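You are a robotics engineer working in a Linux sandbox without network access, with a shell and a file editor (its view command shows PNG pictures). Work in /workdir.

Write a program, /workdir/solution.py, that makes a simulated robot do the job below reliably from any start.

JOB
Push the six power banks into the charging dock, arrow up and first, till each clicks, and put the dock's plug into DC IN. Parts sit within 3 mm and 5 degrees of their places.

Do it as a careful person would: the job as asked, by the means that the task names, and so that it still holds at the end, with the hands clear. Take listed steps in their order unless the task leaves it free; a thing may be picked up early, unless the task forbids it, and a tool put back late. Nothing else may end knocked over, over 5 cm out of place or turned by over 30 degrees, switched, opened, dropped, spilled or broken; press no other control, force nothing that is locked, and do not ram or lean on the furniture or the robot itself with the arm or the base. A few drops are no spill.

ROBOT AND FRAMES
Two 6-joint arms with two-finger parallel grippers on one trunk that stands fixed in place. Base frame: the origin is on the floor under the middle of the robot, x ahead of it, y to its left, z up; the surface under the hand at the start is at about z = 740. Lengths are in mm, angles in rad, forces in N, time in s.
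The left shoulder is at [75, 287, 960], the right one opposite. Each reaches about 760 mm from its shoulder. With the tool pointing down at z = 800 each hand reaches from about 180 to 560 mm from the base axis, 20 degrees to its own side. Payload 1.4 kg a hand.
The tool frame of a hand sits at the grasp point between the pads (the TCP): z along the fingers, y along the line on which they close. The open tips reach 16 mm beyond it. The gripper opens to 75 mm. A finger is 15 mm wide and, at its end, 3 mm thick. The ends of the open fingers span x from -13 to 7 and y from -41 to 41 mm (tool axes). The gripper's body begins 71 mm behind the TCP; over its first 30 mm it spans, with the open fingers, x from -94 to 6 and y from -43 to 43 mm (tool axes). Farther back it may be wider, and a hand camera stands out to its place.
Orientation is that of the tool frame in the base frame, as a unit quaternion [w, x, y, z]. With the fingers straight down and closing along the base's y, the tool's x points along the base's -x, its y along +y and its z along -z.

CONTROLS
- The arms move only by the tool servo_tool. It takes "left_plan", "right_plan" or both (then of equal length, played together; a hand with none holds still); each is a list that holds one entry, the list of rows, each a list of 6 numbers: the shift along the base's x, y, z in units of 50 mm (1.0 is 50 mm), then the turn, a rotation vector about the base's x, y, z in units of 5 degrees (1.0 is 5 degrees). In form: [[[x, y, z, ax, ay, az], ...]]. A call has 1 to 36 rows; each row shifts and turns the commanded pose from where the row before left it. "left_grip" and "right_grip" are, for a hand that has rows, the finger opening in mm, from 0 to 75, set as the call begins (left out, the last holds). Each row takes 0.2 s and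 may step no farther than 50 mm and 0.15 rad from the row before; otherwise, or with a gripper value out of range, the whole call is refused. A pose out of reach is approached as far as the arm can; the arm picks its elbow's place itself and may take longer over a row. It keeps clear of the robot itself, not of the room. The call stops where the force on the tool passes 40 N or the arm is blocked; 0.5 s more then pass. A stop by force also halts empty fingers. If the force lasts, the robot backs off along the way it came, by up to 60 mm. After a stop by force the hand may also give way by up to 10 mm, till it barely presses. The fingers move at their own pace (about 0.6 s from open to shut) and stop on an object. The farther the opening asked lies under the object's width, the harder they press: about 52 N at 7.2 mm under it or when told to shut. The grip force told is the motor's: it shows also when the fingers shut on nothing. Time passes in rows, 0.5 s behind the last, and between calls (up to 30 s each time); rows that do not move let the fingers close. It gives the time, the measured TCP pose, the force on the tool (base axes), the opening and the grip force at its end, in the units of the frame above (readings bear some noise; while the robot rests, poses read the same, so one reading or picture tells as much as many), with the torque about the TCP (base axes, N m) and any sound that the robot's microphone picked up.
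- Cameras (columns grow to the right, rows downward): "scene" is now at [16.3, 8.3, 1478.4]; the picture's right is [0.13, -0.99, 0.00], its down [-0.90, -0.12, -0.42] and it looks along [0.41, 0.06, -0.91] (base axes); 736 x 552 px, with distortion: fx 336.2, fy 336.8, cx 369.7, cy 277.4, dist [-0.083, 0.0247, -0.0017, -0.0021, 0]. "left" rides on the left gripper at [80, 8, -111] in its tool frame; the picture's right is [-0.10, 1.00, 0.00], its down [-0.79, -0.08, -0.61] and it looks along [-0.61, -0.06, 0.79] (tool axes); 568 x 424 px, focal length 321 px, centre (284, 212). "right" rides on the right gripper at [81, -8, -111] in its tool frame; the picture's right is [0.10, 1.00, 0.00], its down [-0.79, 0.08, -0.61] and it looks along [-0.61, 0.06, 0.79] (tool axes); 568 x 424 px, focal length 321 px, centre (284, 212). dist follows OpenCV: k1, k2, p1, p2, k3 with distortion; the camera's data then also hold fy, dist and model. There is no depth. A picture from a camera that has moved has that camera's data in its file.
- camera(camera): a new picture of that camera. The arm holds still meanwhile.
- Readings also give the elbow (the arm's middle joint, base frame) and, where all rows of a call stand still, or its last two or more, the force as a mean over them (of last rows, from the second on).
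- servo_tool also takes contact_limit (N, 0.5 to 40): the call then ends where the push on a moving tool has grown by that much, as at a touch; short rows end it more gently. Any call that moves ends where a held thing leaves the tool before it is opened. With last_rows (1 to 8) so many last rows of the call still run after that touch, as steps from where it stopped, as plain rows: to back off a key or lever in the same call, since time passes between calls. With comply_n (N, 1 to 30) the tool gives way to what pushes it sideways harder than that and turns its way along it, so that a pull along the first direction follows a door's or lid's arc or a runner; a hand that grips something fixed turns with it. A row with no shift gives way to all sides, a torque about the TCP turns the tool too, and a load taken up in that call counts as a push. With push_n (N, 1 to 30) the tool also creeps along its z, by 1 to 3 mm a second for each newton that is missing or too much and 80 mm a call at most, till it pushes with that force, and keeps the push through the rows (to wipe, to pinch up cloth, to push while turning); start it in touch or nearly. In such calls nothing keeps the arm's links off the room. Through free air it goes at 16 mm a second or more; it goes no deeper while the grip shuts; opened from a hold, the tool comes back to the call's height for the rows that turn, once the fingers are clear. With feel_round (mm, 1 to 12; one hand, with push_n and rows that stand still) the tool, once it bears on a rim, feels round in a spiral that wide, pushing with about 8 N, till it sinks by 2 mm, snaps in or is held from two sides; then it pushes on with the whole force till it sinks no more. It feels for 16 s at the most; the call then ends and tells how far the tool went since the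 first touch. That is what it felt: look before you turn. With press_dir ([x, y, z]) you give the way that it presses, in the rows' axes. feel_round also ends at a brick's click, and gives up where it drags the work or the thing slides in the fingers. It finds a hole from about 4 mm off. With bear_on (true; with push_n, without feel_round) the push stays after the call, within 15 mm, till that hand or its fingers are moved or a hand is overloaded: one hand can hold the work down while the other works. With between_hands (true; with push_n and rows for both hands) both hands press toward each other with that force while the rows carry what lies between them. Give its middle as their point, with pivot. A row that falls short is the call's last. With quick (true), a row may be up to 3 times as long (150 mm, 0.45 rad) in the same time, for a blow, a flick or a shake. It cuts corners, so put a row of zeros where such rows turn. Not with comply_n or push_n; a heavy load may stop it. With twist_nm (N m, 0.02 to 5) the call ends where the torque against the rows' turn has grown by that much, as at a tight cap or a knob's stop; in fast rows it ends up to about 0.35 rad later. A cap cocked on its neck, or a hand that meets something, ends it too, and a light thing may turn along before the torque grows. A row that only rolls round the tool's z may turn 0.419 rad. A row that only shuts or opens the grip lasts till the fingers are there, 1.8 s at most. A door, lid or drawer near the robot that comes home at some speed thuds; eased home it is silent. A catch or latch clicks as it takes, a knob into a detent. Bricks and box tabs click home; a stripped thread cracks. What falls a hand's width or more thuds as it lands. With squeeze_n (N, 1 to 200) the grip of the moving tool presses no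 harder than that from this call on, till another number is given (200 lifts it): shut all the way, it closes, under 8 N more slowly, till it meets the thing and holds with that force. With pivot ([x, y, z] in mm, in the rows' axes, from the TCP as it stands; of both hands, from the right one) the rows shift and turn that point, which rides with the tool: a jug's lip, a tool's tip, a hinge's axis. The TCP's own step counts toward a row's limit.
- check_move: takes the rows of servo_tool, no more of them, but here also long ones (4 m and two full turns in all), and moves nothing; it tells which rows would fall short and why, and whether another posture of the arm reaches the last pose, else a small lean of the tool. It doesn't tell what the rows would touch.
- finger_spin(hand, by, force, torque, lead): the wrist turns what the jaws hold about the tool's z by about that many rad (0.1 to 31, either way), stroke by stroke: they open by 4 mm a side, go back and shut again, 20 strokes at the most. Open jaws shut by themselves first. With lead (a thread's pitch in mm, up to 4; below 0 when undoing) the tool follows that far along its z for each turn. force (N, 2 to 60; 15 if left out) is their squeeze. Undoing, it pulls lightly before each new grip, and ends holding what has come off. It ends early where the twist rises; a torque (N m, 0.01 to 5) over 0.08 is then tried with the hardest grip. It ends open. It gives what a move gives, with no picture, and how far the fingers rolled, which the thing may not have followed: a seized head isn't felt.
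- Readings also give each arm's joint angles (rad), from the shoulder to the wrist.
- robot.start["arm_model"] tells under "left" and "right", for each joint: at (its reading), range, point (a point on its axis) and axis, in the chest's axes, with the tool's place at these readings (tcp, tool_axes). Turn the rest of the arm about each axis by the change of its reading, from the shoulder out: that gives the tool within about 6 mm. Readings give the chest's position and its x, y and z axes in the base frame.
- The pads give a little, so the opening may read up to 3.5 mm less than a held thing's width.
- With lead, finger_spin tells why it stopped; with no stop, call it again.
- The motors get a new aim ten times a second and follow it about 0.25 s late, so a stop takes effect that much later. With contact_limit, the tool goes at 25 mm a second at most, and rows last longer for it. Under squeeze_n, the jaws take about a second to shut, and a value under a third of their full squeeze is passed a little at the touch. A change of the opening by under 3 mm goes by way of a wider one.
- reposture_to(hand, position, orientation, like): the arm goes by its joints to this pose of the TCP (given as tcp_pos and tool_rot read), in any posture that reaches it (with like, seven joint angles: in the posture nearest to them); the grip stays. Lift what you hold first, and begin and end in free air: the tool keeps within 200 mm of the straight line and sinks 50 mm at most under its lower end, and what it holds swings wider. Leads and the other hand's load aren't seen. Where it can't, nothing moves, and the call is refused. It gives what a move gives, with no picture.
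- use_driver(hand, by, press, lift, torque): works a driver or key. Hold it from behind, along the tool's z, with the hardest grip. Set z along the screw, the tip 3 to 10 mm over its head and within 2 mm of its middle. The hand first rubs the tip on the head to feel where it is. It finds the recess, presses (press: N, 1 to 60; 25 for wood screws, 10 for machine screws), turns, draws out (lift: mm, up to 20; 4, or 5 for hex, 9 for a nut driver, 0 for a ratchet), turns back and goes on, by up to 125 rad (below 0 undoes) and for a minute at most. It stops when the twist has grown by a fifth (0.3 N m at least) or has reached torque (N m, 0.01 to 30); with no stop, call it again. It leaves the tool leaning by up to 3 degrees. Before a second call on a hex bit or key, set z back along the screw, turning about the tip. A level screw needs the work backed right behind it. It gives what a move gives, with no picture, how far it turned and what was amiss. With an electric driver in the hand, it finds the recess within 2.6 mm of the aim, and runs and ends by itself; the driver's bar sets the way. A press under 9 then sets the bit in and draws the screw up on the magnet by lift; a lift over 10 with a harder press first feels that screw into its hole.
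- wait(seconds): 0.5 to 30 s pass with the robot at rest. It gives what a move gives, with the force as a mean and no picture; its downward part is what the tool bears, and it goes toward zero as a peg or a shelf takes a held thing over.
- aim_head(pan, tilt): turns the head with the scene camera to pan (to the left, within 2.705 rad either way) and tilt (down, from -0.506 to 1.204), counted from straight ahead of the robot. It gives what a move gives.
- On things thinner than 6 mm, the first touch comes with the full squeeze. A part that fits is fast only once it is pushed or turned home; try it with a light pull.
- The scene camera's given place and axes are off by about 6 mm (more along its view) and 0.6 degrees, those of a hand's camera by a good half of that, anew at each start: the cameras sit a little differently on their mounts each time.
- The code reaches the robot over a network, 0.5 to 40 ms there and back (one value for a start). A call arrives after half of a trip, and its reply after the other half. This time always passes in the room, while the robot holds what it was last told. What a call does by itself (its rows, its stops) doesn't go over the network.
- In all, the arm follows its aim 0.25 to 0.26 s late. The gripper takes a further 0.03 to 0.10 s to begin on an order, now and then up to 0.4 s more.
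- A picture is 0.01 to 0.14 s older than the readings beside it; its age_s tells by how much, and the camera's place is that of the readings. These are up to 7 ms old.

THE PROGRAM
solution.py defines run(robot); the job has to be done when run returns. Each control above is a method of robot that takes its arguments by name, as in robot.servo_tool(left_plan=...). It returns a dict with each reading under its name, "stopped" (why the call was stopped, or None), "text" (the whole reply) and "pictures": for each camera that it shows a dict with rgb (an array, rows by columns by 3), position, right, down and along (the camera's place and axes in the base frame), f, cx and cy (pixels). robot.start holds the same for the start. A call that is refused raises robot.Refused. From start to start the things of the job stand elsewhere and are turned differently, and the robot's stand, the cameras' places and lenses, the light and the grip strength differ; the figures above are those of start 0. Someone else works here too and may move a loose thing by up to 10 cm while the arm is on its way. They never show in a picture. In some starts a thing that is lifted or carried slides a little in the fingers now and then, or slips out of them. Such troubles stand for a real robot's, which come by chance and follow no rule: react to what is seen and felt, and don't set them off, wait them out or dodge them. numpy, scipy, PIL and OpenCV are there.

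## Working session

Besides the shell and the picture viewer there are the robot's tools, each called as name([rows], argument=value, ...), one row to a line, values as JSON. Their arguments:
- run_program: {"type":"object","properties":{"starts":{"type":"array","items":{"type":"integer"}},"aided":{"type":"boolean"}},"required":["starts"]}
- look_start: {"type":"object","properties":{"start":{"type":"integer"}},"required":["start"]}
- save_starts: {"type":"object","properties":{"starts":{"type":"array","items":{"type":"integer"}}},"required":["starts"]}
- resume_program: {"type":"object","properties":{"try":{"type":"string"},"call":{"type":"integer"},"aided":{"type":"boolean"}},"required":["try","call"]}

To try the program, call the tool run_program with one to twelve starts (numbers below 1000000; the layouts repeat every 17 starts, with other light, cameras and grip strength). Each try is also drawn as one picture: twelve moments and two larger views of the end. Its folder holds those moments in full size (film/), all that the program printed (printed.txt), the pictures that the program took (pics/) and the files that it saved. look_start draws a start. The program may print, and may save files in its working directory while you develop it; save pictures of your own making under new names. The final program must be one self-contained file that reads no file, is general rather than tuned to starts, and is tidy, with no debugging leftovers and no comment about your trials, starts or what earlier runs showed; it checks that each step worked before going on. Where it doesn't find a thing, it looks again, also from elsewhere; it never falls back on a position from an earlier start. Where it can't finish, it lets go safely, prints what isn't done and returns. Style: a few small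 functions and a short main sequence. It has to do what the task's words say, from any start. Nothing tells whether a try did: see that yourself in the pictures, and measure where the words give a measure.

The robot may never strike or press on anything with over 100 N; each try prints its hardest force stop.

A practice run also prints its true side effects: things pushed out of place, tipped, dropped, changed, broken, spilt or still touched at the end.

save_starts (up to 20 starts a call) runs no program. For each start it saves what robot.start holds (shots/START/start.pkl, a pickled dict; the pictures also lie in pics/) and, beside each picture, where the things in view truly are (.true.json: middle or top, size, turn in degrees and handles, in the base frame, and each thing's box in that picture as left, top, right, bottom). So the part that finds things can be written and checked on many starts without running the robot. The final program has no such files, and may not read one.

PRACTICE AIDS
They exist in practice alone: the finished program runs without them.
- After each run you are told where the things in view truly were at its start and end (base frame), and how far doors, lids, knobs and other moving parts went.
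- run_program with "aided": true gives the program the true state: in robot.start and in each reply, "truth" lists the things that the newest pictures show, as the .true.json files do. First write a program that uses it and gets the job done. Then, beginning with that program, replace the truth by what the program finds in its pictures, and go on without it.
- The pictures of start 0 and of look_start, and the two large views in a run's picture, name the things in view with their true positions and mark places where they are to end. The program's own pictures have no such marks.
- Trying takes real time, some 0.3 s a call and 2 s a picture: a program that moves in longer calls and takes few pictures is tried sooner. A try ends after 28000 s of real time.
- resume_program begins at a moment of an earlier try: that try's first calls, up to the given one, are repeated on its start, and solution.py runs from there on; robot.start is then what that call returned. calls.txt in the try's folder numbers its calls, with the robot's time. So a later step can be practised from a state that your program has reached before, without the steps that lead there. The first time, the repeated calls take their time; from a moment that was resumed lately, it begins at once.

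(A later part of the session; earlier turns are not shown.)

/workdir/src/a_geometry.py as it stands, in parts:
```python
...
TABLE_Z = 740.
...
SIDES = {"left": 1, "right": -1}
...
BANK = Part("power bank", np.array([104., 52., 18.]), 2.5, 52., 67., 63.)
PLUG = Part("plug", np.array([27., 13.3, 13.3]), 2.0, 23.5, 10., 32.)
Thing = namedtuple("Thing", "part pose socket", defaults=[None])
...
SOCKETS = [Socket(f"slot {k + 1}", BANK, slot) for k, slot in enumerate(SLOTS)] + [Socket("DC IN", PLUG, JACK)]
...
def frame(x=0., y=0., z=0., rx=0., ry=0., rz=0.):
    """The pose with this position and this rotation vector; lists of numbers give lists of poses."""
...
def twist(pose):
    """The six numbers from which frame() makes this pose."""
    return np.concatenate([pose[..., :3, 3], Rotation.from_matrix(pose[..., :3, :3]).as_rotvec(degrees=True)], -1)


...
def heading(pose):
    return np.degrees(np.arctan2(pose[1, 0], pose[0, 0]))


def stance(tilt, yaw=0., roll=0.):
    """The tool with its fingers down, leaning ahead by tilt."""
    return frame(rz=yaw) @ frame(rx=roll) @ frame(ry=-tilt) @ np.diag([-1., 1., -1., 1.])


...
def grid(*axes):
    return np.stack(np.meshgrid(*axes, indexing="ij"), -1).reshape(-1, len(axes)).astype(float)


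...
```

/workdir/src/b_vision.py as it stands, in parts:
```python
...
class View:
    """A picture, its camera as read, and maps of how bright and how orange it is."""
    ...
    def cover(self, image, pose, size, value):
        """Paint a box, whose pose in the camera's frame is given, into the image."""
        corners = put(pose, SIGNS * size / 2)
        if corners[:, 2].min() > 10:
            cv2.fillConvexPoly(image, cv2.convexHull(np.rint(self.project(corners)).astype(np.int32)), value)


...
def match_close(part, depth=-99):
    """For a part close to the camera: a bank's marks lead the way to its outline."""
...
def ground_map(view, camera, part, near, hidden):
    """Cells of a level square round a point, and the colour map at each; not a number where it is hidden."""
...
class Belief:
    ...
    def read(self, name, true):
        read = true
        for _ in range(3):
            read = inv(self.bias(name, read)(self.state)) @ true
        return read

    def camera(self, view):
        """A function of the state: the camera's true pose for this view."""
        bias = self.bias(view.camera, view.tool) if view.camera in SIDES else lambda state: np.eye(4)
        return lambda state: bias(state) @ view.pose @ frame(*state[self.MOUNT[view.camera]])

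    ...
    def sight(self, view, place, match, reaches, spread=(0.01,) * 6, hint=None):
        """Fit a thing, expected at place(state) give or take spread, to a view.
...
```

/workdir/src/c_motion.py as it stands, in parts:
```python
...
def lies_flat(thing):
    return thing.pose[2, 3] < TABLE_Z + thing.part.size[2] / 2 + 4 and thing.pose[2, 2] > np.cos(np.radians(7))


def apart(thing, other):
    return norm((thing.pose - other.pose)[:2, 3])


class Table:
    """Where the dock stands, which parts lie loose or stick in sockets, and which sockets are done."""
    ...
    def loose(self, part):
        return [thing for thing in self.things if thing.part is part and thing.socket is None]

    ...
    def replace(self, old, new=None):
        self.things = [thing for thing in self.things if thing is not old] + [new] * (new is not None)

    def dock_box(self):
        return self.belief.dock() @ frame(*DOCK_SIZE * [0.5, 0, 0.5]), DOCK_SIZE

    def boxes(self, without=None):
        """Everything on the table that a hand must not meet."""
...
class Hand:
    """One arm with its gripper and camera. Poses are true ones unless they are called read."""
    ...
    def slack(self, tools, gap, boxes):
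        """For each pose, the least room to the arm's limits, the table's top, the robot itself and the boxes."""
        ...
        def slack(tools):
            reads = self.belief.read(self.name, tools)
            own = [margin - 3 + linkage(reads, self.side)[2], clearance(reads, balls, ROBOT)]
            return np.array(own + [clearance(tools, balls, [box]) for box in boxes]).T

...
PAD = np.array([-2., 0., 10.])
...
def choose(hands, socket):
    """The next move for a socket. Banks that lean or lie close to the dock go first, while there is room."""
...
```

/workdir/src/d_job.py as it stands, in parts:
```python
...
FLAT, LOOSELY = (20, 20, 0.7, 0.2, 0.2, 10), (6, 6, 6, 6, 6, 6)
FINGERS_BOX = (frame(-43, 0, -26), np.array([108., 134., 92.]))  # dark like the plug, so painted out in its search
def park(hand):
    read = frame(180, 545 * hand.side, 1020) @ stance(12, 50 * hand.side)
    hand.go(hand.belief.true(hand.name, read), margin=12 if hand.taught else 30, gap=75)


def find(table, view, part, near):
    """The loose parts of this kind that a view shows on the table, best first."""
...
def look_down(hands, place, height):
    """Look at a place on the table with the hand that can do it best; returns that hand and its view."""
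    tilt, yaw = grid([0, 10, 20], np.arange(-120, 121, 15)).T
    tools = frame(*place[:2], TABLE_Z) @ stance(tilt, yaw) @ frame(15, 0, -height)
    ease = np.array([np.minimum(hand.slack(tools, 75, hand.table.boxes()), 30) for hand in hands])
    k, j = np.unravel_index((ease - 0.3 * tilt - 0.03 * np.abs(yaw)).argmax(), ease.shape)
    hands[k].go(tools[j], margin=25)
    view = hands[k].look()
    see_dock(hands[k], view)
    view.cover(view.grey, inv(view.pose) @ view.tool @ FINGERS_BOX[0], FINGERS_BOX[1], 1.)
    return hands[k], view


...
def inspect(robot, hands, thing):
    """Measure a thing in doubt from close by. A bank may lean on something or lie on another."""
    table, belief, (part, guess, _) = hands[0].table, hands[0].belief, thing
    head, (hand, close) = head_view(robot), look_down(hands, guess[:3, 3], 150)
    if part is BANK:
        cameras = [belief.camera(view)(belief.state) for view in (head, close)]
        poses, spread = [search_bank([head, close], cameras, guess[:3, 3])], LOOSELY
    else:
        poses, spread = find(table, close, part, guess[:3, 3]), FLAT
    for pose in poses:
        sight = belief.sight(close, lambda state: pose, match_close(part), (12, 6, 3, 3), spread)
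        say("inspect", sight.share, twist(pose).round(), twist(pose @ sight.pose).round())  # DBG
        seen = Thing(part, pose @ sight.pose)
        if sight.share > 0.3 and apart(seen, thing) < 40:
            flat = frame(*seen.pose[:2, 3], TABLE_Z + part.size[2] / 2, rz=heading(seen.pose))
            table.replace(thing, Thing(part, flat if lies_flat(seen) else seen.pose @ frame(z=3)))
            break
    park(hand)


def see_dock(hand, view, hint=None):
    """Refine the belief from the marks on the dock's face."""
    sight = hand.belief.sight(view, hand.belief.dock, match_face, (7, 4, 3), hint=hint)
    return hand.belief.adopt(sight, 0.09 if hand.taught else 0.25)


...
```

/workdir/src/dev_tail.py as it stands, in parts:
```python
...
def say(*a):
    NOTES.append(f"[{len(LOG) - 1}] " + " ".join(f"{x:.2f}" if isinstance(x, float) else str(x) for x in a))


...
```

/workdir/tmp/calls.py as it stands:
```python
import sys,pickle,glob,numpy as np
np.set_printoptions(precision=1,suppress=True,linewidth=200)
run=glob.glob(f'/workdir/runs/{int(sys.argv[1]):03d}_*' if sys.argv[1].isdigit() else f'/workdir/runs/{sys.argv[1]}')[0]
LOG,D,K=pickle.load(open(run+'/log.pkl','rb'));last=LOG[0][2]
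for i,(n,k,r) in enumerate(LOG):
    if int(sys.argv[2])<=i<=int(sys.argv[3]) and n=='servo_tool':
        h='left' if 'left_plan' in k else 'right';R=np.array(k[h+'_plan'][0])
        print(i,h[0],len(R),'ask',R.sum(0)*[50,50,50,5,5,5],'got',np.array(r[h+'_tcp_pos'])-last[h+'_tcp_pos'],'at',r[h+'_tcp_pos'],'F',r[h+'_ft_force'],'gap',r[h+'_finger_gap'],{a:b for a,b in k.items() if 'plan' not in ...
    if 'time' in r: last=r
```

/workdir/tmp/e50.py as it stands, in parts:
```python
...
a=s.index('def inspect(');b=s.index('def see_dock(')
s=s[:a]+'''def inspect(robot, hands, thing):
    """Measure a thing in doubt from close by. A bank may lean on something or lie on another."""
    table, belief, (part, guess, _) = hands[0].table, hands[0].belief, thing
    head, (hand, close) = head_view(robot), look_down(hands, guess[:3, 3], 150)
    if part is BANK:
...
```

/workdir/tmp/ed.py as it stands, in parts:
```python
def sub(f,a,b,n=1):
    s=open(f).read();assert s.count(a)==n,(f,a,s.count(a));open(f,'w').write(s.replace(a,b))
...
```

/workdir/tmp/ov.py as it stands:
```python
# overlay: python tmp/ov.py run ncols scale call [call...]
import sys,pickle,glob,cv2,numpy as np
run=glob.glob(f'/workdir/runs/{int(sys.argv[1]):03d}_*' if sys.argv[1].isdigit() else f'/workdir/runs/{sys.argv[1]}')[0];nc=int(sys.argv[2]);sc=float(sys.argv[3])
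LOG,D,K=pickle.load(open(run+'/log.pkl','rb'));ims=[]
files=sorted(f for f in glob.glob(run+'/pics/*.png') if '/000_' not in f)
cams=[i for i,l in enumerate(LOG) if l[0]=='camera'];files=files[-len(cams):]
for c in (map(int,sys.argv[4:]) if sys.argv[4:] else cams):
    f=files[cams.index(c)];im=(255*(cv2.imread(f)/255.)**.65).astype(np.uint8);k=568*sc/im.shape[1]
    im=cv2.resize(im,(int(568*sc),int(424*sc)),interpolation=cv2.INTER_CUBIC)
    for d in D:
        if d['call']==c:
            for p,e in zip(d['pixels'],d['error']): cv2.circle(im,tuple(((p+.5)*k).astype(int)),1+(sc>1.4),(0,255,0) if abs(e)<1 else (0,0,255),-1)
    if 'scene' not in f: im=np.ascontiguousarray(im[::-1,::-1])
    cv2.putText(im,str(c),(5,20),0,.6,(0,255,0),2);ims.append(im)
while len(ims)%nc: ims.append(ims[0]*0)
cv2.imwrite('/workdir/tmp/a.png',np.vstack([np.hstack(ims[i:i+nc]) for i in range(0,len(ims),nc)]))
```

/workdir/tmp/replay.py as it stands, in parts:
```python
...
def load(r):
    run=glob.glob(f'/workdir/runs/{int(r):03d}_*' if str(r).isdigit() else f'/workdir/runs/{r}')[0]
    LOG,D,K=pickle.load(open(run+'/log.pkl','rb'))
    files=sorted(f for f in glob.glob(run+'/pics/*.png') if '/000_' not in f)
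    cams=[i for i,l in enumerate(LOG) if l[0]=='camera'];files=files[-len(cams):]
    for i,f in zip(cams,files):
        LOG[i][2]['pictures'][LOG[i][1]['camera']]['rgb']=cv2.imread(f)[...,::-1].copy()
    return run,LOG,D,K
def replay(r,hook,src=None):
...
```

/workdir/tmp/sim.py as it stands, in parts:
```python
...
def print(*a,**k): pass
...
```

View /workdir/runs/030_start188/film.png

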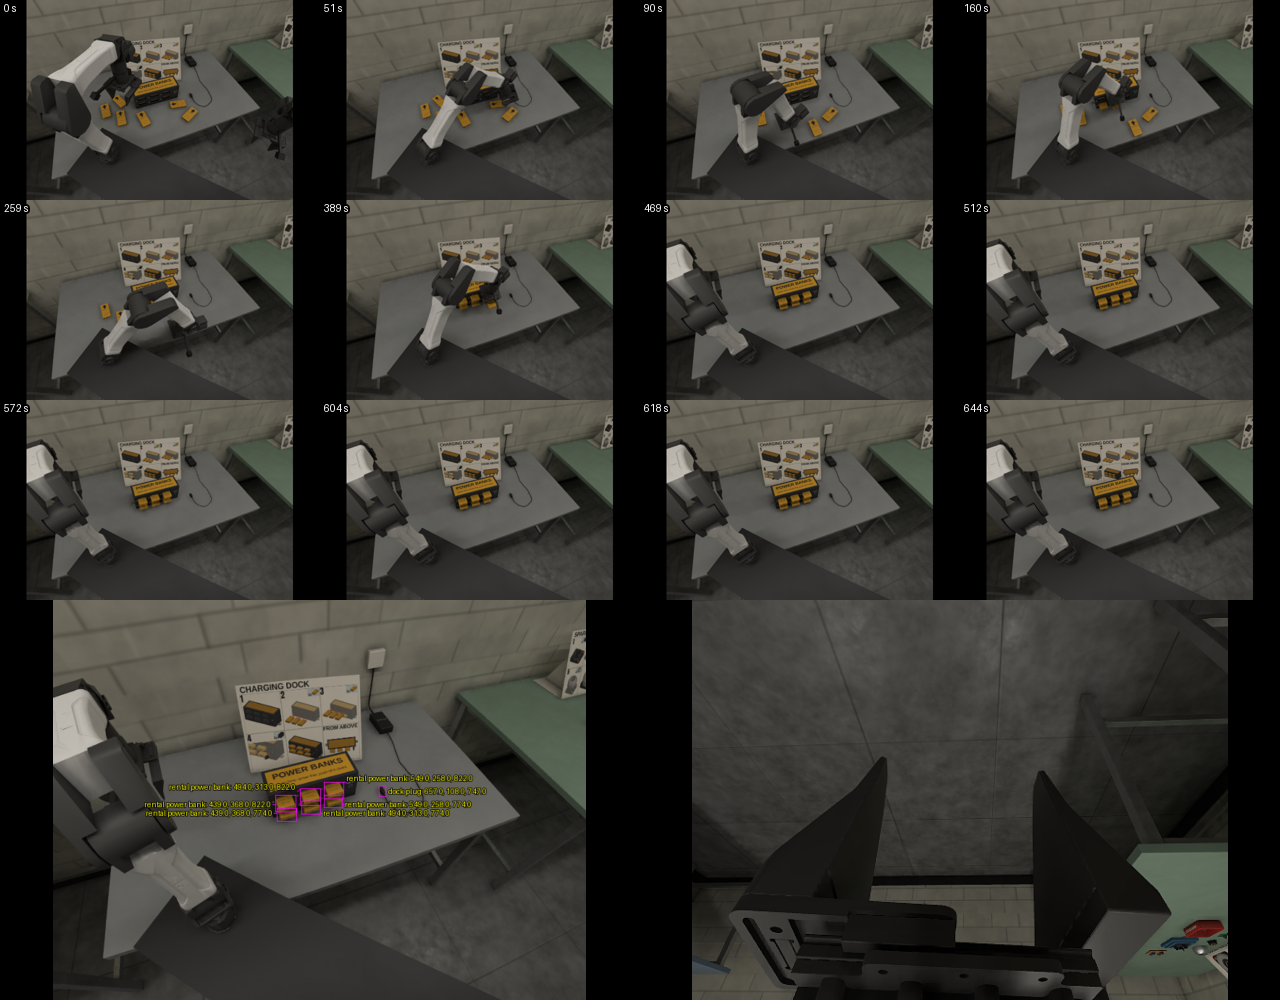

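```bash
cd /workdir && python tmp/calls.py 030_start188 196 224; python tmp/ov.py 030_start188 2 1 203 218 222 249; grep -h "PLAN DC IN" -A3 runs/*_start{1,18,35,69,86,52,103,120,137}/notes.txt 2>/dev/null | cut -c1-200
```

```text
196 l 4 ask [ 0.6 -0.5  0.6 -0.1 -0.6 -0.4] got [ 0.2 -1.4 -0.4] at [517.0, 224.5, 831.0] F [3.2, -1.2, 0.0] gap 65.6 {'left_grip': 65.0}  t 428.7
197 l 5 ask [-8.5 -8.6 32.   0.   0.1  0. ] got [-8.3 -8.  30.9] at [508.7, 216.5, 861.9] F [0.7, 0.2, -1.7] gap 65.6 {}  t 430.2
198 l 17 ask [-328.7  328.5  158.1  -10.9   13.1    4.6] got [-329.7  329.1  159.5] at [179.0, 545.6, 1021.4] F [-1.1, -2.3, -1.7] gap 74.8 {'left_grip': 75.0}  t 434.2
199 r 2 ask [ 0.3  0.2  0.   0.2 -0.   0.4] got [ 0.3 -1.4  0.1] at [180.0, -546.7, 1020.1] F [-0.2, 1.9, -1.2] gap 75.0 {'right_grip': 75.0}  t 435.2
201 l 4 ask [ 0.  0.  0. -0.  0.  0.] got [ 0.4 -0.2  0. ] at [179.4, 545.4, 1021.5] F [-0.6, 0.5, 0.1] gap 31.7 {'left_grip': 32.0}  t 437.6
202 l 24 ask [ 466.3 -441.4 -238.6   13.3  -24.4  -24.7] got [ 467.5 -442.  -237.8] at [646.9, 103.4, 783.7] F [-5.6, 1.6, 0.7] gap 31.7 {'left_grip': 32.0}  t 444.3
204 l 5 ask [-0.1  0.  25.   0.   0.  -0. ] got [-0.8 -0.2 22.4] at [646.1, 103.2, 806.1] F [-0.7, 0.0, -1.7] gap 31.7 {}  t 446.2
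205 r 2 ask [ 0. -0.  0. -0. -0. -0.] got [ 0.   0.  -0.1] at [180.5, -546.2, 1020.0] F [0.8, -0.3, 1.2] gap 75.0 {}  t 447.2
206 l 25 ask [-466.1  441.8  213.9  -13.2   24.    24.7] got [-467.3  441.6  213.6] at [178.8, 544.8, 1019.7] F [-0.7, -1.1, -0.6] gap 74.5 {'left_grip': 75.0}  t 453.7
207 r 2 ask [-0.5  1.2  0.  -0.4  0.2 -0.2] got [-0.7  1.6 -0.2] at [179.8, -544.6, 1019.8] F [0.1, -1.8, 1.6] gap 75.0 {'right_grip': 75.0}  t 454.6
210 l 25 ask [ 412.5 -419.1 -143.6    1.    -7.2  -65.2] got [ 406.6 -417.5 -140.1] at [585.4, 127.3, 879.6] F [-3.5, 0.5, 1.1] gap 74.5 {}  t 461.6
211 l 5 ask [-0.  0. 25.  0.  0.  0.] got [-1.2  0.4  4.6] at [584.2, 127.7, 884.2] F [-1.6, 0.2, -0.9] gap 74.5 {}  t 462.6
212 r 2 ask [ 0. -0.  0. -0. -0. -0.] got [0. 0. 0.] at [179.8, -544.5, 1019.8] F [0.4, -0.8, 0.6] gap 75.0 {}  t 463.5
213 l 20 ask [-404.2  417.3  135.8   -0.4    9.    56.1] got [-404.1  418.5  135.3] at [180.2, 546.2, 1019.5] F [-1.6, -3.0, -1.8] gap 74.5 {'left_grip': 75.0}  t 468.1
214 r 2 ask [ 0.2 -0.5  0.2 -0.3 -0.2 -0.4] got [0.2 0.  0.5] at [180.0, -544.4, 1020.3] F [-0.4, 0.3, -1.0] gap 75.0 {'right_grip': 75.0}  t 469.1
217 l 24 ask [ 410.7 -421.6 -143.4   -0.    -8.8  -64.7] got [ 402.7 -418.8 -138.9] at [582.8, 127.3, 880.6] F [-1.9, 1.6, 0.0] gap 74.5 {}  t 475.7
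219 l 20 ask [-402.8  417.7  139.4    0.9    8.7   60.2] got [-404.7  416.5  140.1] at [178.1, 543.8, 1020.7] F [-0.4, -1.6, -2.4] gap 74.5 {'left_grip': 75.0}  t 481.1
220 l 4 ask [ 0.  0.  0.  0. -0. -0.] got [0.3 0.2 0. ] at [178.4, 544.0, 1020.7] F [0.5, 1.7, -0.1] gap 31.8 {'left_grip': 32.0}  t 483.4
221 l 22 ask [ 446.2 -451.5 -190.7    3.3  -19.7  -19.1] got [ 447.3 -450.8 -188.8] at [625.7, 93.2, 831.9] F [-4.3, 1.9, 0.7] gap 31.8 {'left_grip': 32.0}  t 488.4
223 l 5 ask [-0.1  0.  25.  -0.  -0.  -0. ] got [-0.3 -0.7 22.4] at [625.4, 92.5, 854.3] F [-6.0, 3.6, 0.4] gap 31.8 {}  t 490.6
224 r 2 ask [ 0. -0.  0. -0. -0. -0.] got [0. 0. 0.] at [180.2, -544.5, 1020.8] F [-0.2, -0.6, -0.5] gap 75.0 {}  t 491.6
[274] PLAN DC IN left 8.71 [654.55 104.05  36.85] grasp [ -3.     0.     7.62  -7.64 -41.93   2.93] False
[276] lying 0.83 [ 1.13  0.2   0.22  0.01 -0.01  4.68]
[278] lying 0.78 [ 0.31 -1.12  0.23  0.   -0.01 -0.04]
[280] down [-0.88 -0.25 -0.23 -0.25 -0.17 -0.37]
--
[231] PLAN DC IN left 8.71 [653. 106.  37.] grasp [ -3.   0.   8.  -8. -42.   3.] False
[233] lying 0.83 [-0.07 -0.51  0.07  0.01  0.01  3.72]
[235] lying 0.79 [-0.54 -0.13  0.05 -0.01 -0.    0.14]
[237] down [-0.37 -1.27 -0.09 -0.04 -0.22 -0.06]
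--
[263] PLAN DC IN left 8.71 [655. 105.  37.] grasp [ -3.   0.   8.  -8. -42.   3.] False
[265] lying 0.90 [ 0.76  0.16  0.3   0.01 -0.01  3.55]
[267] lying 0.88 [-1.15 -0.65 -0.17 -0.01  0.01  0.12]
[269] down [ 0.61  0.71  0.31 -0.28  0.16 -0.12]
--
[212] PLAN DC IN left 8.71 [656. 109.  38.] grasp [ -3.   0.   8.  -8. -42.   3.] False
[214] lying 0.77 2 [ 0.02  0.95  0.23  0.02 -0.    3.63]
[216] lying 0.83 2 [-2.27 -0.97 -0.14 -0.01  0.   -0.11]
[218] down [ 0.13 -0.69  0.16 -0.03 -0.03  0.02]
--
[198] PLAN DC IN left 8.71 [654. 108.  37.] grasp [ -3.   0.   8.  -8. -42.   3.] False
[200] lying 0.77 2 [ 0.76 -0.97  0.26  0.01 -0.01  4.36]
[202] lying 0.77 2 [-1.01 -0.35  0.02 -0.01 -0.    0.04]
[204] down [-1.84 -1.68 -2.27  0.28 -0.07  0.02]
```

View /workdir/tmp/a.png

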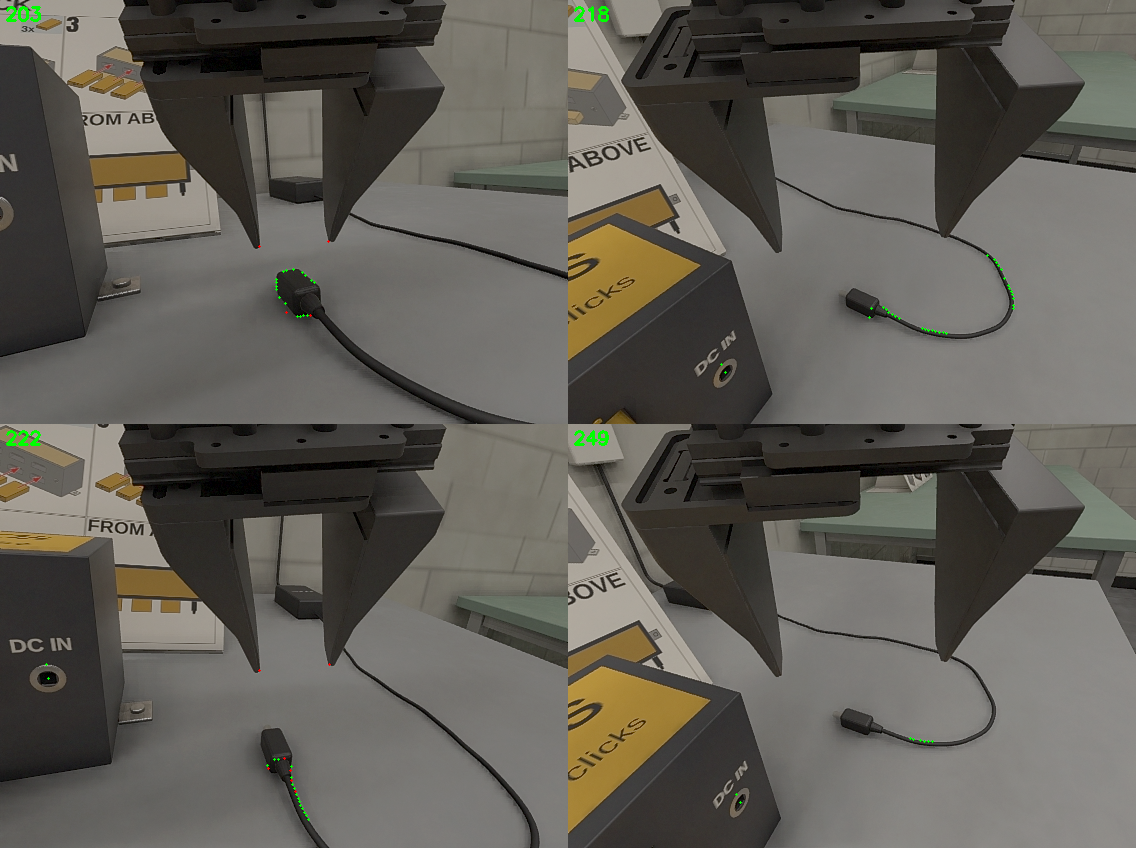

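```bash
cd /workdir && cat tmp/replay.py; cat tmp/ed.py; cat tmp/sim.py; cat tmp/t48.py
```

```text
# g=replay(RUN, stop_call) -> runs that run's solution.py against its log, returns (globals, frames' locals)
import sys,pickle,glob,cv2,numpy as np,copy
np.set_printoptions(precision=2,suppress=True,linewidth=200)
class Halt(BaseException): pass
def load(r):
    run=glob.glob(f'/workdir/runs/{int(r):03d}_*' if str(r).isdigit() else f'/workdir/runs/{r}')[0]
    LOG,D,K=pickle.load(open(run+'/log.pkl','rb'))
    files=sorted(f for f in glob.glob(run+'/pics/*.png') if '/000_' not in f)
    cams=[i for i,l in enumerate(LOG) if l[0]=='camera'];files=files[-len(cams):]
    for i,f in zip(cams,files):
        LOG[i][2]['pictures'][LOG[i][1]['camera']]['rgb']=cv2.imread(f)[...,::-1].copy()
    return run,LOG,D,K
def replay(r,hook,src=None):
    run,LOG,D,K=load(r);g={};exec(open(src or run+'/solution.py').read(),g)
    class R:
        start=LOG[0][2];Refused=type('Refused',(Exception,),{});n=0
        def __getattr__(s,name):
            def call(**k):
                R.n+=1;f=sys._getframe();loc={}
                while f: loc={**f.f_locals,**loc};f=f.f_back
                if R.n>=len(LOG): raise Halt
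                hook(R.n,name,g,loc);assert LOG[R.n][0]==name,(R.n,name);return LOG[R.n][2]
            return call
    try: g['_run'](g['Logged'](R()))
    except Halt: pass
    return g
def sub(f,a,b,n=1):
    s=open(f).read();assert s.count(a)==n,(f,a,s.count(a));open(f,'w').write(s.replace(a,b))
A,B,C,D=('/workdir/src/'+x for x in('a_geometry.py','b_vision.py','c_motion.py','d_job.py'))
# kinematic dry run of the whole program: python tmp/sim.py seed layouts...
import sys,glob,pickle,time,os
os.environ['OMP_NUM_THREADS']='1';os.environ['OPENBLAS_NUM_THREADS']='1'
exec("".join(open(f).read() for f in sorted(glob.glob('/workdir/src/[a-d]_*.py'))))
np.set_printoptions(precision=0,suppress=True,linewidth=200)
L=pickle.load(open('/workdir/tmp/lay.pkl','rb'));DEBUG=[];OUT=[];ST={}
def say(*a):
    if a[0]=='SETBACK': OUT.append(m) if (m:=f'!{a[1]}:{a[2]}') not in OUT[-1:] else 0
_print=print
def print(*a,**k): pass
class R:
    Refused=type('Refused',(Exception,),{})
    start={f'{n}_{k}':v for n in SIDES for k,v in dict(tool_rot=[0,0,1,0],tcp_pos=[280,120*SIDES[n],1018],finger_gap=75).items()}
    def camera(s,**k): pass
def desc(p):
    g=p.grasp.taking@frame(*PAD);z=g[:3,2];return f"{p.hand.name[0]}{p.score:.0f}/a{g[0,3]:.0f}t{np.degrees(np.arctan2(abs(z[0]),-z[2])):.0f}"+('r' if abs(z[1])>.05 else '')+('B' if g[1,1]<0 else '')+('>' if p.spot is not None else '')+('+' if p.thing.socket else '')
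def servo(self,reads,gap=None,touching=False,**o):
    ST['rows']+=len(reads);self.aim=self.read=reads[-1]
    own=clearance(np.array(reads),hand_shape(self.gap,self.side),ROBOT).min();ST['own']=min(ST['own'],own)
    if own<1: OUT.append(f'[own{own:.0f}]')
    if self.load: ST['high']=max(ST['high'],max((self.belief.true(self.name,r)@self.load.pose)[2,3] for r in reads)-749)
    if gap is not None: self.gap=gap if gap else ST['part'].size[1]
    return dict(stopped=None,left_ft_force=0,right_ft_force=0)
Hand.reply=dict(stopped=None,left_ft_force=0,right_ft_force=0);Hand.servo=servo;Hand.look=lambda s:None
def survey(robot,table,hands,part):
    for h in hands: park(h)
    if table.belief.first_dock is None:
        ST['tab']=table;table.belief.first_dock=ST['D'];table.things=ST['things']
        for n in SIDES: table.belief.state[Belief.OFFSET[n]]=rng.normal(size=6)*[.8,.8,.8,2.5,1.5,2.5]
    return []
def teach(h): h.taught=True
inspect=lambda *a:None
see_arrow=see_dock=lambda *a:True;see_held=lambda *a:True;see_lying=see_fitted=lambda h,v,t:t
Belief.sight=lambda *a,**k:Sight(np.eye(4),0,None,None)
_take=take
def take(p): OUT.append(desc(p));ST['part']=p.thing.part;_take(p)
_drag=drag
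def drag(p): OUT.append('DRAG'+p.hand.name[0]+str(twist(p.spot)[[0,1]]));ST['part']=p.thing.part;_drag(p);p.hand.table.replace(p.thing,Thing(p.thing.part,p.spot))
def press(h,s,f): slide(h,s,s.part.depth);h.clicked=True
_route=route
def route(*a):
    t=time.time();w=_route(*a);ST['rt']+=time.time()-t;ST['nr']+=1
    if not w: OUT.append('~')
    else:
        p=[a[0]]+w;ST['detour']=max(ST['detour'],sum(distance(x,y) for x,y in zip(p,p[1:]))-distance(a[0],a[1]))
    return w
seed=int(sys.argv[1])
for k in (map(int,sys.argv[2:]) if sys.argv[2:] else L):
    l=L[k];rng=np.random.default_rng(seed*100+k);G=frame(*rng.normal(size=2)*7);OUT.clear();t0=time.time()
    ST.update(D=G@l['D'],things=[Thing(BANK,G@b) for b in l['B']]+[Thing(PLUG,G@l['plug']@frame(-5))],own=99,rows=0,rt=0,nr=0,high=0,detour=0)
    if seed>=100:
        for _ in range(2):
            j=rng.integers(6)
            for _ in range(200):
                a=rng.uniform(0,6.3);d=rng.uniform(30,100);q=frame(d*np.cos(a),d*np.sin(a))@ST['things'][j].pose@frame(rz=rng.normal()*15)
                bx=[(t.pose,t.part.size) for i,t in enumerate(ST['things']) if i!=j]+[(ST['D']@frame(50,0,58),DOCK_SIZE)]
                if q[0,3]>215 and clearance(q[None],part_shape(BANK,np.eye(4)),bx)[0]>8: ST['things'][j]=Thing(BANK,q);break
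    run(R())
    if 'reach' in ' '.join(OUT): _print([twist(t.pose)[[0,1,5]] for t in ST['tab'].things if not t.socket],twist(ST['D'])[[0,1,5]])
    _print(k,f"{time.time()-t0:.0f}s rt{ST['rt']:.0f} rows{ST['rows']} hi{ST['high']:.0f} det{ST['detour']:.0f} own{ST['own']:.0f}",' '.join(OUT)[:400],flush=True)
import sys,glob,pickle
exec("".join(open(f).read() for f in sorted(glob.glob('/workdir/src/[a-d]_*.py'))))
np.set_printoptions(precision=1,suppress=True,linewidth=200)
DEBUG=[];say=lambda *a:None
def mk(f):
    d=pickle.load(open(f,'rb'));t=Table();t.belief.__dict__.update(d['belief'])
    t.things=[Thing(BANK if n==BANK.name else PLUG,p,next((s for s in SOCKETS if s.name==sn),None)) for n,p,sn in d['things']]
    h=Hand.__new__(Hand);h.name,h.side,h.table,h.belief,h.read=d['name'],SIDES[d['name']],t,t.belief,d['read'];h.load=Thing(BANK,d['load'])
    return h,View(h.name,d['pic'],h.read)
if __name__=='__main__':
  for f in sys.argv[1:]:
    hand,view=mk(f);belief=hand.belief;tool=belief.bias(hand.name,hand.read);blank_orange(hand,view);last=hand.load.pose;out=[]
    for swing in (0,8,-8,-16):
      for dx in (0,-8,8):
        for dz in (0,-6,-12,5):
            grip=frame(*PAD,ry=swing)@frame(*-PAD)@last@frame(dx,0,dz)
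            s=belief.sight(view,lambda st:tool(st)@hand.read@grip,match_close(BANK),(12,6,3,3),(4,1.5,2,2,4,2))
            out.append((round(s.share,2),swing,dx,dz,twist(inv(last)@grip@s.pose)))
    for o in sorted(out,key=lambda o:-o[0])[:8]: print(o)
```

```bash
cd /workdir && cat > tmp/t49.py <<'E'
import sys;sys.path.insert(0,'tmp')
from replay import *
out={}
def hook(n,name,g,loc):
    if n in (204,218,237,249,261):
        t=loc['table'];out[n]=dict(belief=copy.deepcopy(t.belief.__dict__),things=[(x.part.name,x.pose,x.socket and x.socket.name) for x in t.things],reads={h.name:h.read for h in loc['hands']})
    if n==262: raise Halt
g=replay('030_start188',hook)
run,LOG,D,K=load('030_start188')
for n in out:
    if LOG[n][0]=='camera': out[n]['pic']=LOG[n][2]['pictures']['left']
pickle.dump(out,open('tmp/p188.pkl','wb'))
E
timeout 570 python tmp/t49.py; ls -la tmp/p188.pkl
```

```text
advance: there is no room for the hand at the plug
advance: the left arm falls short of its way
advance: the plug does not lie as it seemed to
advance: the left arm falls short of its way
advance: the plug does not lie as it seemed to
advance: there is no room for the hand at the plug
-rw-r--r-- 1 agent agent 3043068 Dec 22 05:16 tmp/p188.pkl
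```

```bash
cd /workdir && cat > tmp/t50.py <<'E'
import sys,glob,pickle
exec("".join(open(f).read() for f in sorted(glob.glob('/workdir/src/[a-d]_*.py'))))
np.set_printoptions(precision=1,suppress=True,linewidth=200)
DEBUG=[];say=lambda *a:None
O=pickle.load(open('tmp/p188.pkl','rb'))
def mk(n):
    d=O[n];t=Table();t.belief.__dict__.update(d['belief'])
    t.things=[Thing(BANK if nm==BANK.name else PLUG,p,next((s for s in SOCKETS if s.name==sn),None)) for nm,p,sn in d['things']]
    hs=[]
    for name in SIDES:
        h=Hand.__new__(Hand);h.name,h.side,h.table,h.belief,h.read=name,SIDES[name],t,t.belief,d['reads'][name];h.load=None;h.taught=True;hs.append(h)
    return t,hs,(View('left',d['pic'],hs[0].read) if 'pic' in d else None)
if __name__=='__main__':
  t,hs,_=mk(204);p=choose(hs,SOCKETS[-1]);print(p.score,p.hand.name,twist(p.thing.pose),twist(p.grasp.taking@frame(*PAD)@inv(stance(0))),p.spot)
  for n in (218,237,249,261):
    t,hs,v=mk(n);h=hs[0];see_dock(h,v);v.cover(v.grey, inv(v.pose) @ v.tool @ FINGERS_BOX[0], FINGERS_BOX[1], 1.)
    guess=t.loose(PLUG)[0].pose
    for pose in find(t,v,PLUG,guess[:3,3])+[guess]:
        s=t.belief.sight(v,lambda st:pose,match_close(PLUG),(12,6,3,3),FLAT);print(n,round(s.share,2),twist(pose),twist(pose@s.pose))
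    if n==218:
        cam=t.belief.camera(v)(t.belief.state);c,gm=ground_map(v,cam,PLUG,(*guess[:2,3],TABLE_Z+11.3),[t.dock_box()])
        cv2.imwrite('tmp/a.png',cv2.resize((np.nan_to_num(gm,nan=.5)[90:210,90:210]*255).astype(np.uint8),None,fx=5,fy=5,interpolation=0))
E
python tmp/t50.py
```

```text
8.458513128660755 left [654.8 109.8 746.8   0.   -0.   40.1] [ -6.    0.    7.6  -7.6 -41.9   2.9] None
218 0.35 [ 608.9   69.7  746.6   -0.    -0.  -132. ] [ 605.4   71.9  746.6   -0.    -0.  -122.2]
218 0.43 [660.9 -20.3 746.6   0.    0.  -12. ] [661.5 -17.8 746.7  -0.   -0.  -10.6]
218 0.41 [624.9  -8.3 746.6   0.    0.  156. ] [630.9  -7.  746.7   0.    0.  156.1]
218 0.44 [ 630.9   97.7  746.6   -0.    -0.  -144. ] [ 633.6   98.9  746.6    0.     0.  -150.7]
218 0.89 [656.9 111.7 746.7   0.   -0.   24.9] [658.1 110.6 746.7  -0.    0.   40.7]
237 0.25 [ 606.8   67.7  746.6   -0.    -0.  -132. ] [ 603.6   69.8  746.6   -0.    -0.  -123.4]
237 0.29 [628.8 -10.3 746.6   0.    0.  -36. ] [629.1  -5.6 746.6   0.    0.  -26.9]
237 0.56 [ 628.8   95.7  746.6   -0.    -0.  -144. ] [ 633.9   99.4  746.6    0.    -0.  -150.5]
237 0.94 [656.8 111.7 746.7   0.   -0.   25. ] [657.9 110.6 746.7  -0.    0.   41.4]
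249 0.3 [ 611.2   74.8  746.6   -0.    -0.  -138. ] [ 608.4   77.   746.6   -0.    -0.  -127.9]
249 0.0 [623.2  -7.2 746.6   0.    0.  156. ] [623.2  -7.2 746.6   0.    0.  156. ]
249 0.89 [657.2 112.8 746.6   0.    0.   25.7] [657.6 110.6 746.7  -0.    0.   40.9]
261 0.35 [ 607.1   68.9  746.6   -0.    -0.  -132. ] [ 604.1   70.7  746.6   -0.    -0.  -120.8]
261 0.36 [655.1 -17.1 746.6   0.    0.  -12. ] [656.2 -15.2 746.6  -0.   -0.  -16.5]
261 0.33 [ 629.1   96.9  746.6   -0.    -0.  -144. ] [ 633.5   99.7  746.7    0.     0.  -150.1]
261 0.89 [657.1 112.9 746.6   0.    0.   25.7] [657.7 110.8 746.7  -0.    0.   40.7]
```

View /workdir/tmp/a.png

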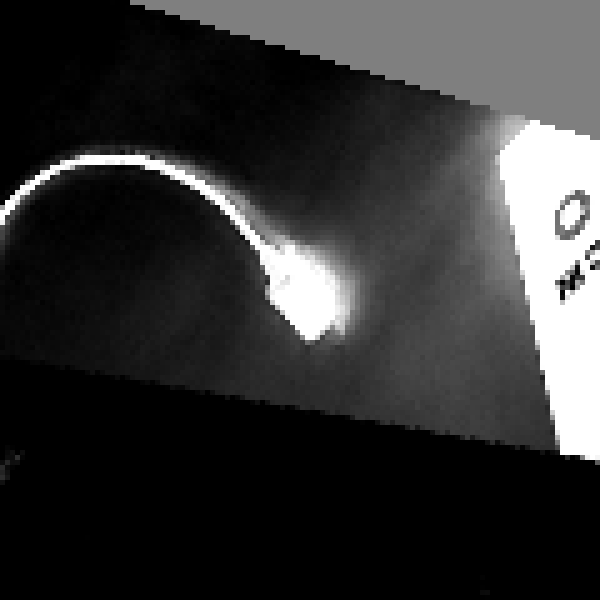

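```bash
cd /workdir && python - <<'E'
exec(open('tmp/ed.py').read())
sub(D,'''    tilt, yaw = grid([0, 10, 20], np.arange(-120, 121, 15)).T
''','''    tilt, yaw = grid([0, 10, 20, 30, 40], np.arange(-120, 121, 15)).T
''')
sub(D,'''        poses, spread = find(table, close, part, guess[:3, 3]), FLAT
    for pose in poses:
        sight = belief.sight(close, lambda state: pose, match_close(part), (12, 6, 3, 3), spread)
        say("inspect", sight.share, twist(pose).round(), twist(pose @ sight.pose).round())  # DBG
        seen = Thing(part, pose @ sight.pose)
        if sight.share > 0.3 and apart(seen, thing) < 40:
            flat = frame(*seen.pose[:2, 3], TABLE_Z + part.size[2] / 2, rz=heading(seen.pose))
            table.replace(thing, Thing(part, flat if lies_flat(seen) else seen.pose @ frame(z=3)))
            break
    park(hand)
''','''        poses, spread = [guess] + find(table, close, part, guess[:3, 3]), FLAT
    found, least = thing, 0.3 if part is BANK else 0.5
    for pose in poses:
        sight = belief.sight(close, lambda state: pose, match_close(part), (12, 6, 3, 3), spread)
        say("inspect", sight.share, twist(pose).round(), twist(pose @ sight.pose).round())  # DBG
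        seen = Thing(part, pose @ sight.pose)
        if sight.share > least and apart(seen, thing) < 40:
            flat = frame(*seen.pose[:2, 3], TABLE_Z + part.size[2] / 2, rz=heading(seen.pose))
            found, least = Thing(part, flat if lies_flat(seen) else seen.pose @ frame(z=3)), sight.share
    table.replace(thing, found)
    park(hand)
''')
E
cat > tmp/t51.py <<'E'
exec(open('tmp/t50.py').read().split("if __name__")[0])
t,hs,_=mk(218)
for place in [(657,112),(643,306),(587,355),(393,520),(291,556),(466,-394),(700,100),(750,0),(600,-400),(210,-15)]:
  for height in (150,200):
    tilt, yaw = grid([0, 10, 20,30,40], np.arange(-120, 121, 15)).T
    tools = frame(*place[:2], TABLE_Z) @ stance(tilt, yaw) @ frame(15, 0, -height)
    ease = np.array([np.minimum(hand.slack(tools, 75, hand.table.boxes()), 30) for hand in hs])
    k, j = np.unravel_index((ease - 0.3 * tilt - 0.03 * np.abs(yaw)).argmax(), ease.shape)
    print(place,height,k,tilt[j],yaw[j],ease[k,j].round())
E
python tmp/t51.py; grep -h "inspect" runs/02[3-9]_*/notes.txt runs/030*/notes.txt | grep " 747\. " | cut -c1-150 | head -60; ls tmp/*.py | head -80; ls shots | wc -l
```

```text
(657, 112) 150 0 30.0 0.0 30.0
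(657, 112) 200 0 30.0 0.0 30.0
(643, 306) 150 0 20.0 15.0 2.0
(643, 306) 200 0 20.0 15.0 28.0
(587, 355) 150 0 10.0 45.0 9.0
(587, 355) 200 0 20.0 15.0 30.0
(393, 520) 150 0 10.0 45.0 29.0
(393, 520) 200 0 10.0 45.0 30.0
(291, 556) 150 0 0.0 0.0 30.0
(291, 556) 200 0 0.0 0.0 30.0
(466, -394) 150 1 0.0 0.0 30.0
(466, -394) 200 1 10.0 0.0 30.0
(700, 100) 150 0 40.0 0.0 30.0
(700, 100) 200 0 30.0 -15.0 30.0
(750, 0) 150 1 40.0 30.0 2.0
(750, 0) 200 0 40.0 -30.0 30.0
(600, -400) 150 1 20.0 0.0 30.0
(600, -400) 200 1 20.0 0.0 30.0
(210, -15) 150 1 0.0 0.0 30.0
(210, -15) 200 0 0.0 0.0 30.0
[264] inspect 0.43 [ 496. -205.  747.    0.    0.  156.] [ 507. -213.  747.    0.   -0.  146.]
[287] inspect 0.36 [ 489. -208.  747.    0.    0.  156.] [ 494. -212.  747.   -0.   -0.  144.]
[248] inspect 0.51 [365. 114. 755.  -4.  14.   5.] [365. 115. 747.  -0.  -0.   2.]
[411] inspect 0.37 [ 513. -282.  747.    0.    0.  156.] [ 519. -287.  747.    0.    0.  143.]
[268] inspect 0.12 [ 335.   37.  747.   44.  -36. -152.] [ 335.   41.  744.   39.  -39. -155.]
[32] inspect 0.79 [549. 168. 743.   3.  -2. 123.] [549. 168. 747.   0.   1. 122.]
[54] inspect 0.80 [ 231. -322.  750.   -3.   10. -115.] [ 234. -321.  747.   -1.    1. -117.]
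[32] inspect 0.83 [343. -38. 743.   4.   4.  57.] [345. -39. 747.   2.  -1.  59.]
[43] inspect 0.54 [426. 197. 745. -10.  -5.  12.] [426. 196. 747.  -1.  -0.  13.]
[134] inspect 0.82 [307.  56. 753.  11.  10.  43.] [312.  54. 747.   1.  -0.  45.]
[108] inspect 0.67 [304. -53. 744.  -8.   5. -51.] [306. -51. 747.  -2.  -0. -52.]
[148] inspect 0.76 [313.  -9. 739.   5.   3.  50.] [313. -11. 747.   2.  -0.  51.]
[116] inspect 0.75 [ 355. -181.  741.    9.   -1.    1.] [ 353. -182.  747.    1.   -1.    1.]
[66] inspect 0.57 [383. 179. 741.  -9.  -2. -11.] [382. 178. 747.  -1.   2.  -9.]
[78] inspect 0.50 [380. 177. 747.  -8.  -0. -10.] [382. 178. 748.  -0.   3.  -9.]
[32] inspect 0.80 [540.  45. 749.  15.  -2.   8.] [544.  42. 747.   1.  -0.   7.]
[29] inspect 0.78 [544. 132. 744.   5.   1.  35.] [544. 130. 747.   1.  -1.  36.]
[78] inspect 0.78 [279. -75. 738.   5.  11.  59.] [278. -77. 747.   2.  -0.  62.]
[239] inspect 0.60 [238. 167. 747. -11.  -1. -28.] [243. 170. 745.  -1.  -2. -28.]
[37] inspect 0.82 [ 359. -215.  747.  -11.    3.  -51.] [ 361. -213.  747.   -2.   -0.  -51.]
[249] inspect 0.80 [299. 121. 750.   9.   8.  50.] [304. 119. 747.   2.   0.  51.]
[267] inspect 0.79 [294. 117. 753.  10.   9.  51.] [299. 116. 747.   2.   1.  52.]
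[336] inspect 0.57 [310. 323. 754.  -6.   2. -28.] [316. 325. 747.  -0.  -1. -29.]
[326] inspect 0.83 [ 392. -390.  747.    0.    0.   -6.] [ 393. -390.  747.   -0.    0.   -7.]
[297] inspect 0.75 [ 432. -373.  747.    0.    0.    6.] [ 434. -373.  747.    0.   -0.    3.]
[178] inspect 0.76 [302. 122. 748.   8.   5.  50.] [305. 120. 747.   2.  -1.  51.]
[262] inspect 0.83 [ 453. -393.  747.    0.    0.   -6.] [ 453. -393.  747.   -0.    0.   -5.]
[98] inspect 0.82 [317. -95. 740.   8.   2.  55.] [317. -97. 747.   2.  -0.  55.]
[276] inspect 0.62 [250. 172. 747. -15.  -2.  14.] [249. 174. 749.  -6.  -1.  14.]
[35] inspect 0.81 [ 321. -223.  751.   -9.    5.  -49.] [ 324. -221.  747.   -1.   -1.  -50.]
[265] inspect 0.79 [290.  66. 745.   5.   7.  61.] [293.  65. 747.   2.   0.  62.]
[314] inspect 0.80 [ 399. -319.  747.    0.    0.    6.] [ 400. -321.  747.    0.   -0.    2.]
[264] inspect 0.71 [297. 153. 751.  -9.   3. -19.] [300. 154. 747.  -1.  -1. -20.]
[304] inspect 0.57 [241. 209. 744. -11.   4.  17.] [240. 211. 747.  -4.   3.  16.]
[510] inspect 0.90 [ 418. -344.  747.    0.    0.   -6.] [ 420. -345.  747.   -0.    0.   -8.]
[364] inspect 0.84 [ 339. -273.  747.    0.    0.   -6.] [ 340. -273.  747.   -0.    0.   -3.]
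[218] inspect 0.35 [ 609.   70.  747.   -0.   -0. -132.] [ 605.   72.  747.   -0.   -0. -122.]
[218] inspect 0.43 [661. -20. 747.   0.   0. -12.] [661. -18. 747.  -0.  -0. -11.]
[218] inspect 0.41 [625.  -8. 747.   0.   0. 156.] [631.  -7. 747.   0.   0. 156.]
[218] inspect 0.44 [ 631.   98.  747.   -0.   -0. -144.] [ 634.   99.  747.    0.    0. -151.]
[237] inspect 0.25 [ 607.   68.  747.   -0.   -0. -132.] [ 604.   70.  747.   -0.   -0. -123.]
[237] inspect 0.29 [629. -10. 747.   0.   0. -36.] [629.  -6. 747.   0.   0. -27.]
[237] inspect 0.56 [ 629.   96.  747.   -0.   -0. -144.] [ 634.   99.  747.    0.   -0. -151.]
[249] inspect 0.30 [ 611.   75.  747.   -0.   -0. -138.] [ 608.   77.  747.   -0.   -0. -128.]
[249] inspect 0.00 [623.  -7. 747.   0.   0. 156.] [623.  -7. 747.   0.   0. 156.]
[261] inspect 0.35 [ 607.   69.  747.   -0.   -0. -132.] [ 604.   71.  747.   -0.   -0. -121.]
[261] inspect 0.36 [655. -17. 747.   0.   0. -12.] [656. -15. 747.  -0.  -0. -16.]
[261] inspect 0.33 [ 629.   97.  747.   -0.   -0. -144.] [ 634.  100.  747.    0.    0. -150.]
[31] inspect 0.92 [547.  41. 751.  -0.  -1.   6.] [552.  40. 747.   0.  -0.   6.]
[51] inspect 0.80 [321.  77. 749.   9.   8.  49.] [324.  75. 747.   2.  -0.  52.]
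tmp/ba.py
tmp/calls.py
tmp/cap.py
tmp/dev1.py
tmp/dev2.py
tmp/dev3.py
tmp/dev4.py
tmp/dev5.py
tmp/dev6.py
tmp/e50.py
tmp/e51.py
tmp/e52.py
tmp/e53.py
tmp/ed.py
tmp/explore_head.py
tmp/geo0.py
tmp/kin.py
tmp/mont.py
tmp/off.py
tmp/ov.py
tmp/p1.py
tmp/rect.py
tmp/replay.py
tmp/res.py
tmp/short.py
tmp/sim.py
tmp/sim2.py
tmp/state.py
tmp/sum.py
tmp/t1.py
tmp/t10.py
tmp/t11.py
tmp/t11b.py
tmp/t12.py
tmp/t13.py
tmp/t14.py
tmp/t15.py
tmp/t16.py
tmp/t17.py
tmp/t18.py
tmp/t19.py
tmp/t2.py
tmp/t20.py
tmp/t21.py
tmp/t3.py
tmp/t30.py
tmp/t31.py
tmp/t32.py
tmp/t33.py
tmp/t34.py
tmp/t35.py
tmp/t36.py
tmp/t37.py
tmp/t38.py
tmp/t39.py
tmp/t4.py
tmp/t40.py
tmp/t41.py
tmp/t42.py
tmp/t43.py
tmp/t44.py
tmp/t45.py
tmp/t46.py
tmp/t47.py
tmp/t48.py
tmp/t49.py
tmp/t5.py
tmp/t50.py
tmp/t51.py
tmp/t6.py
tmp/t7.py
tmp/t8.py
tmp/t9.py
tmp/zm.py
tmp/zoom.py
17
```

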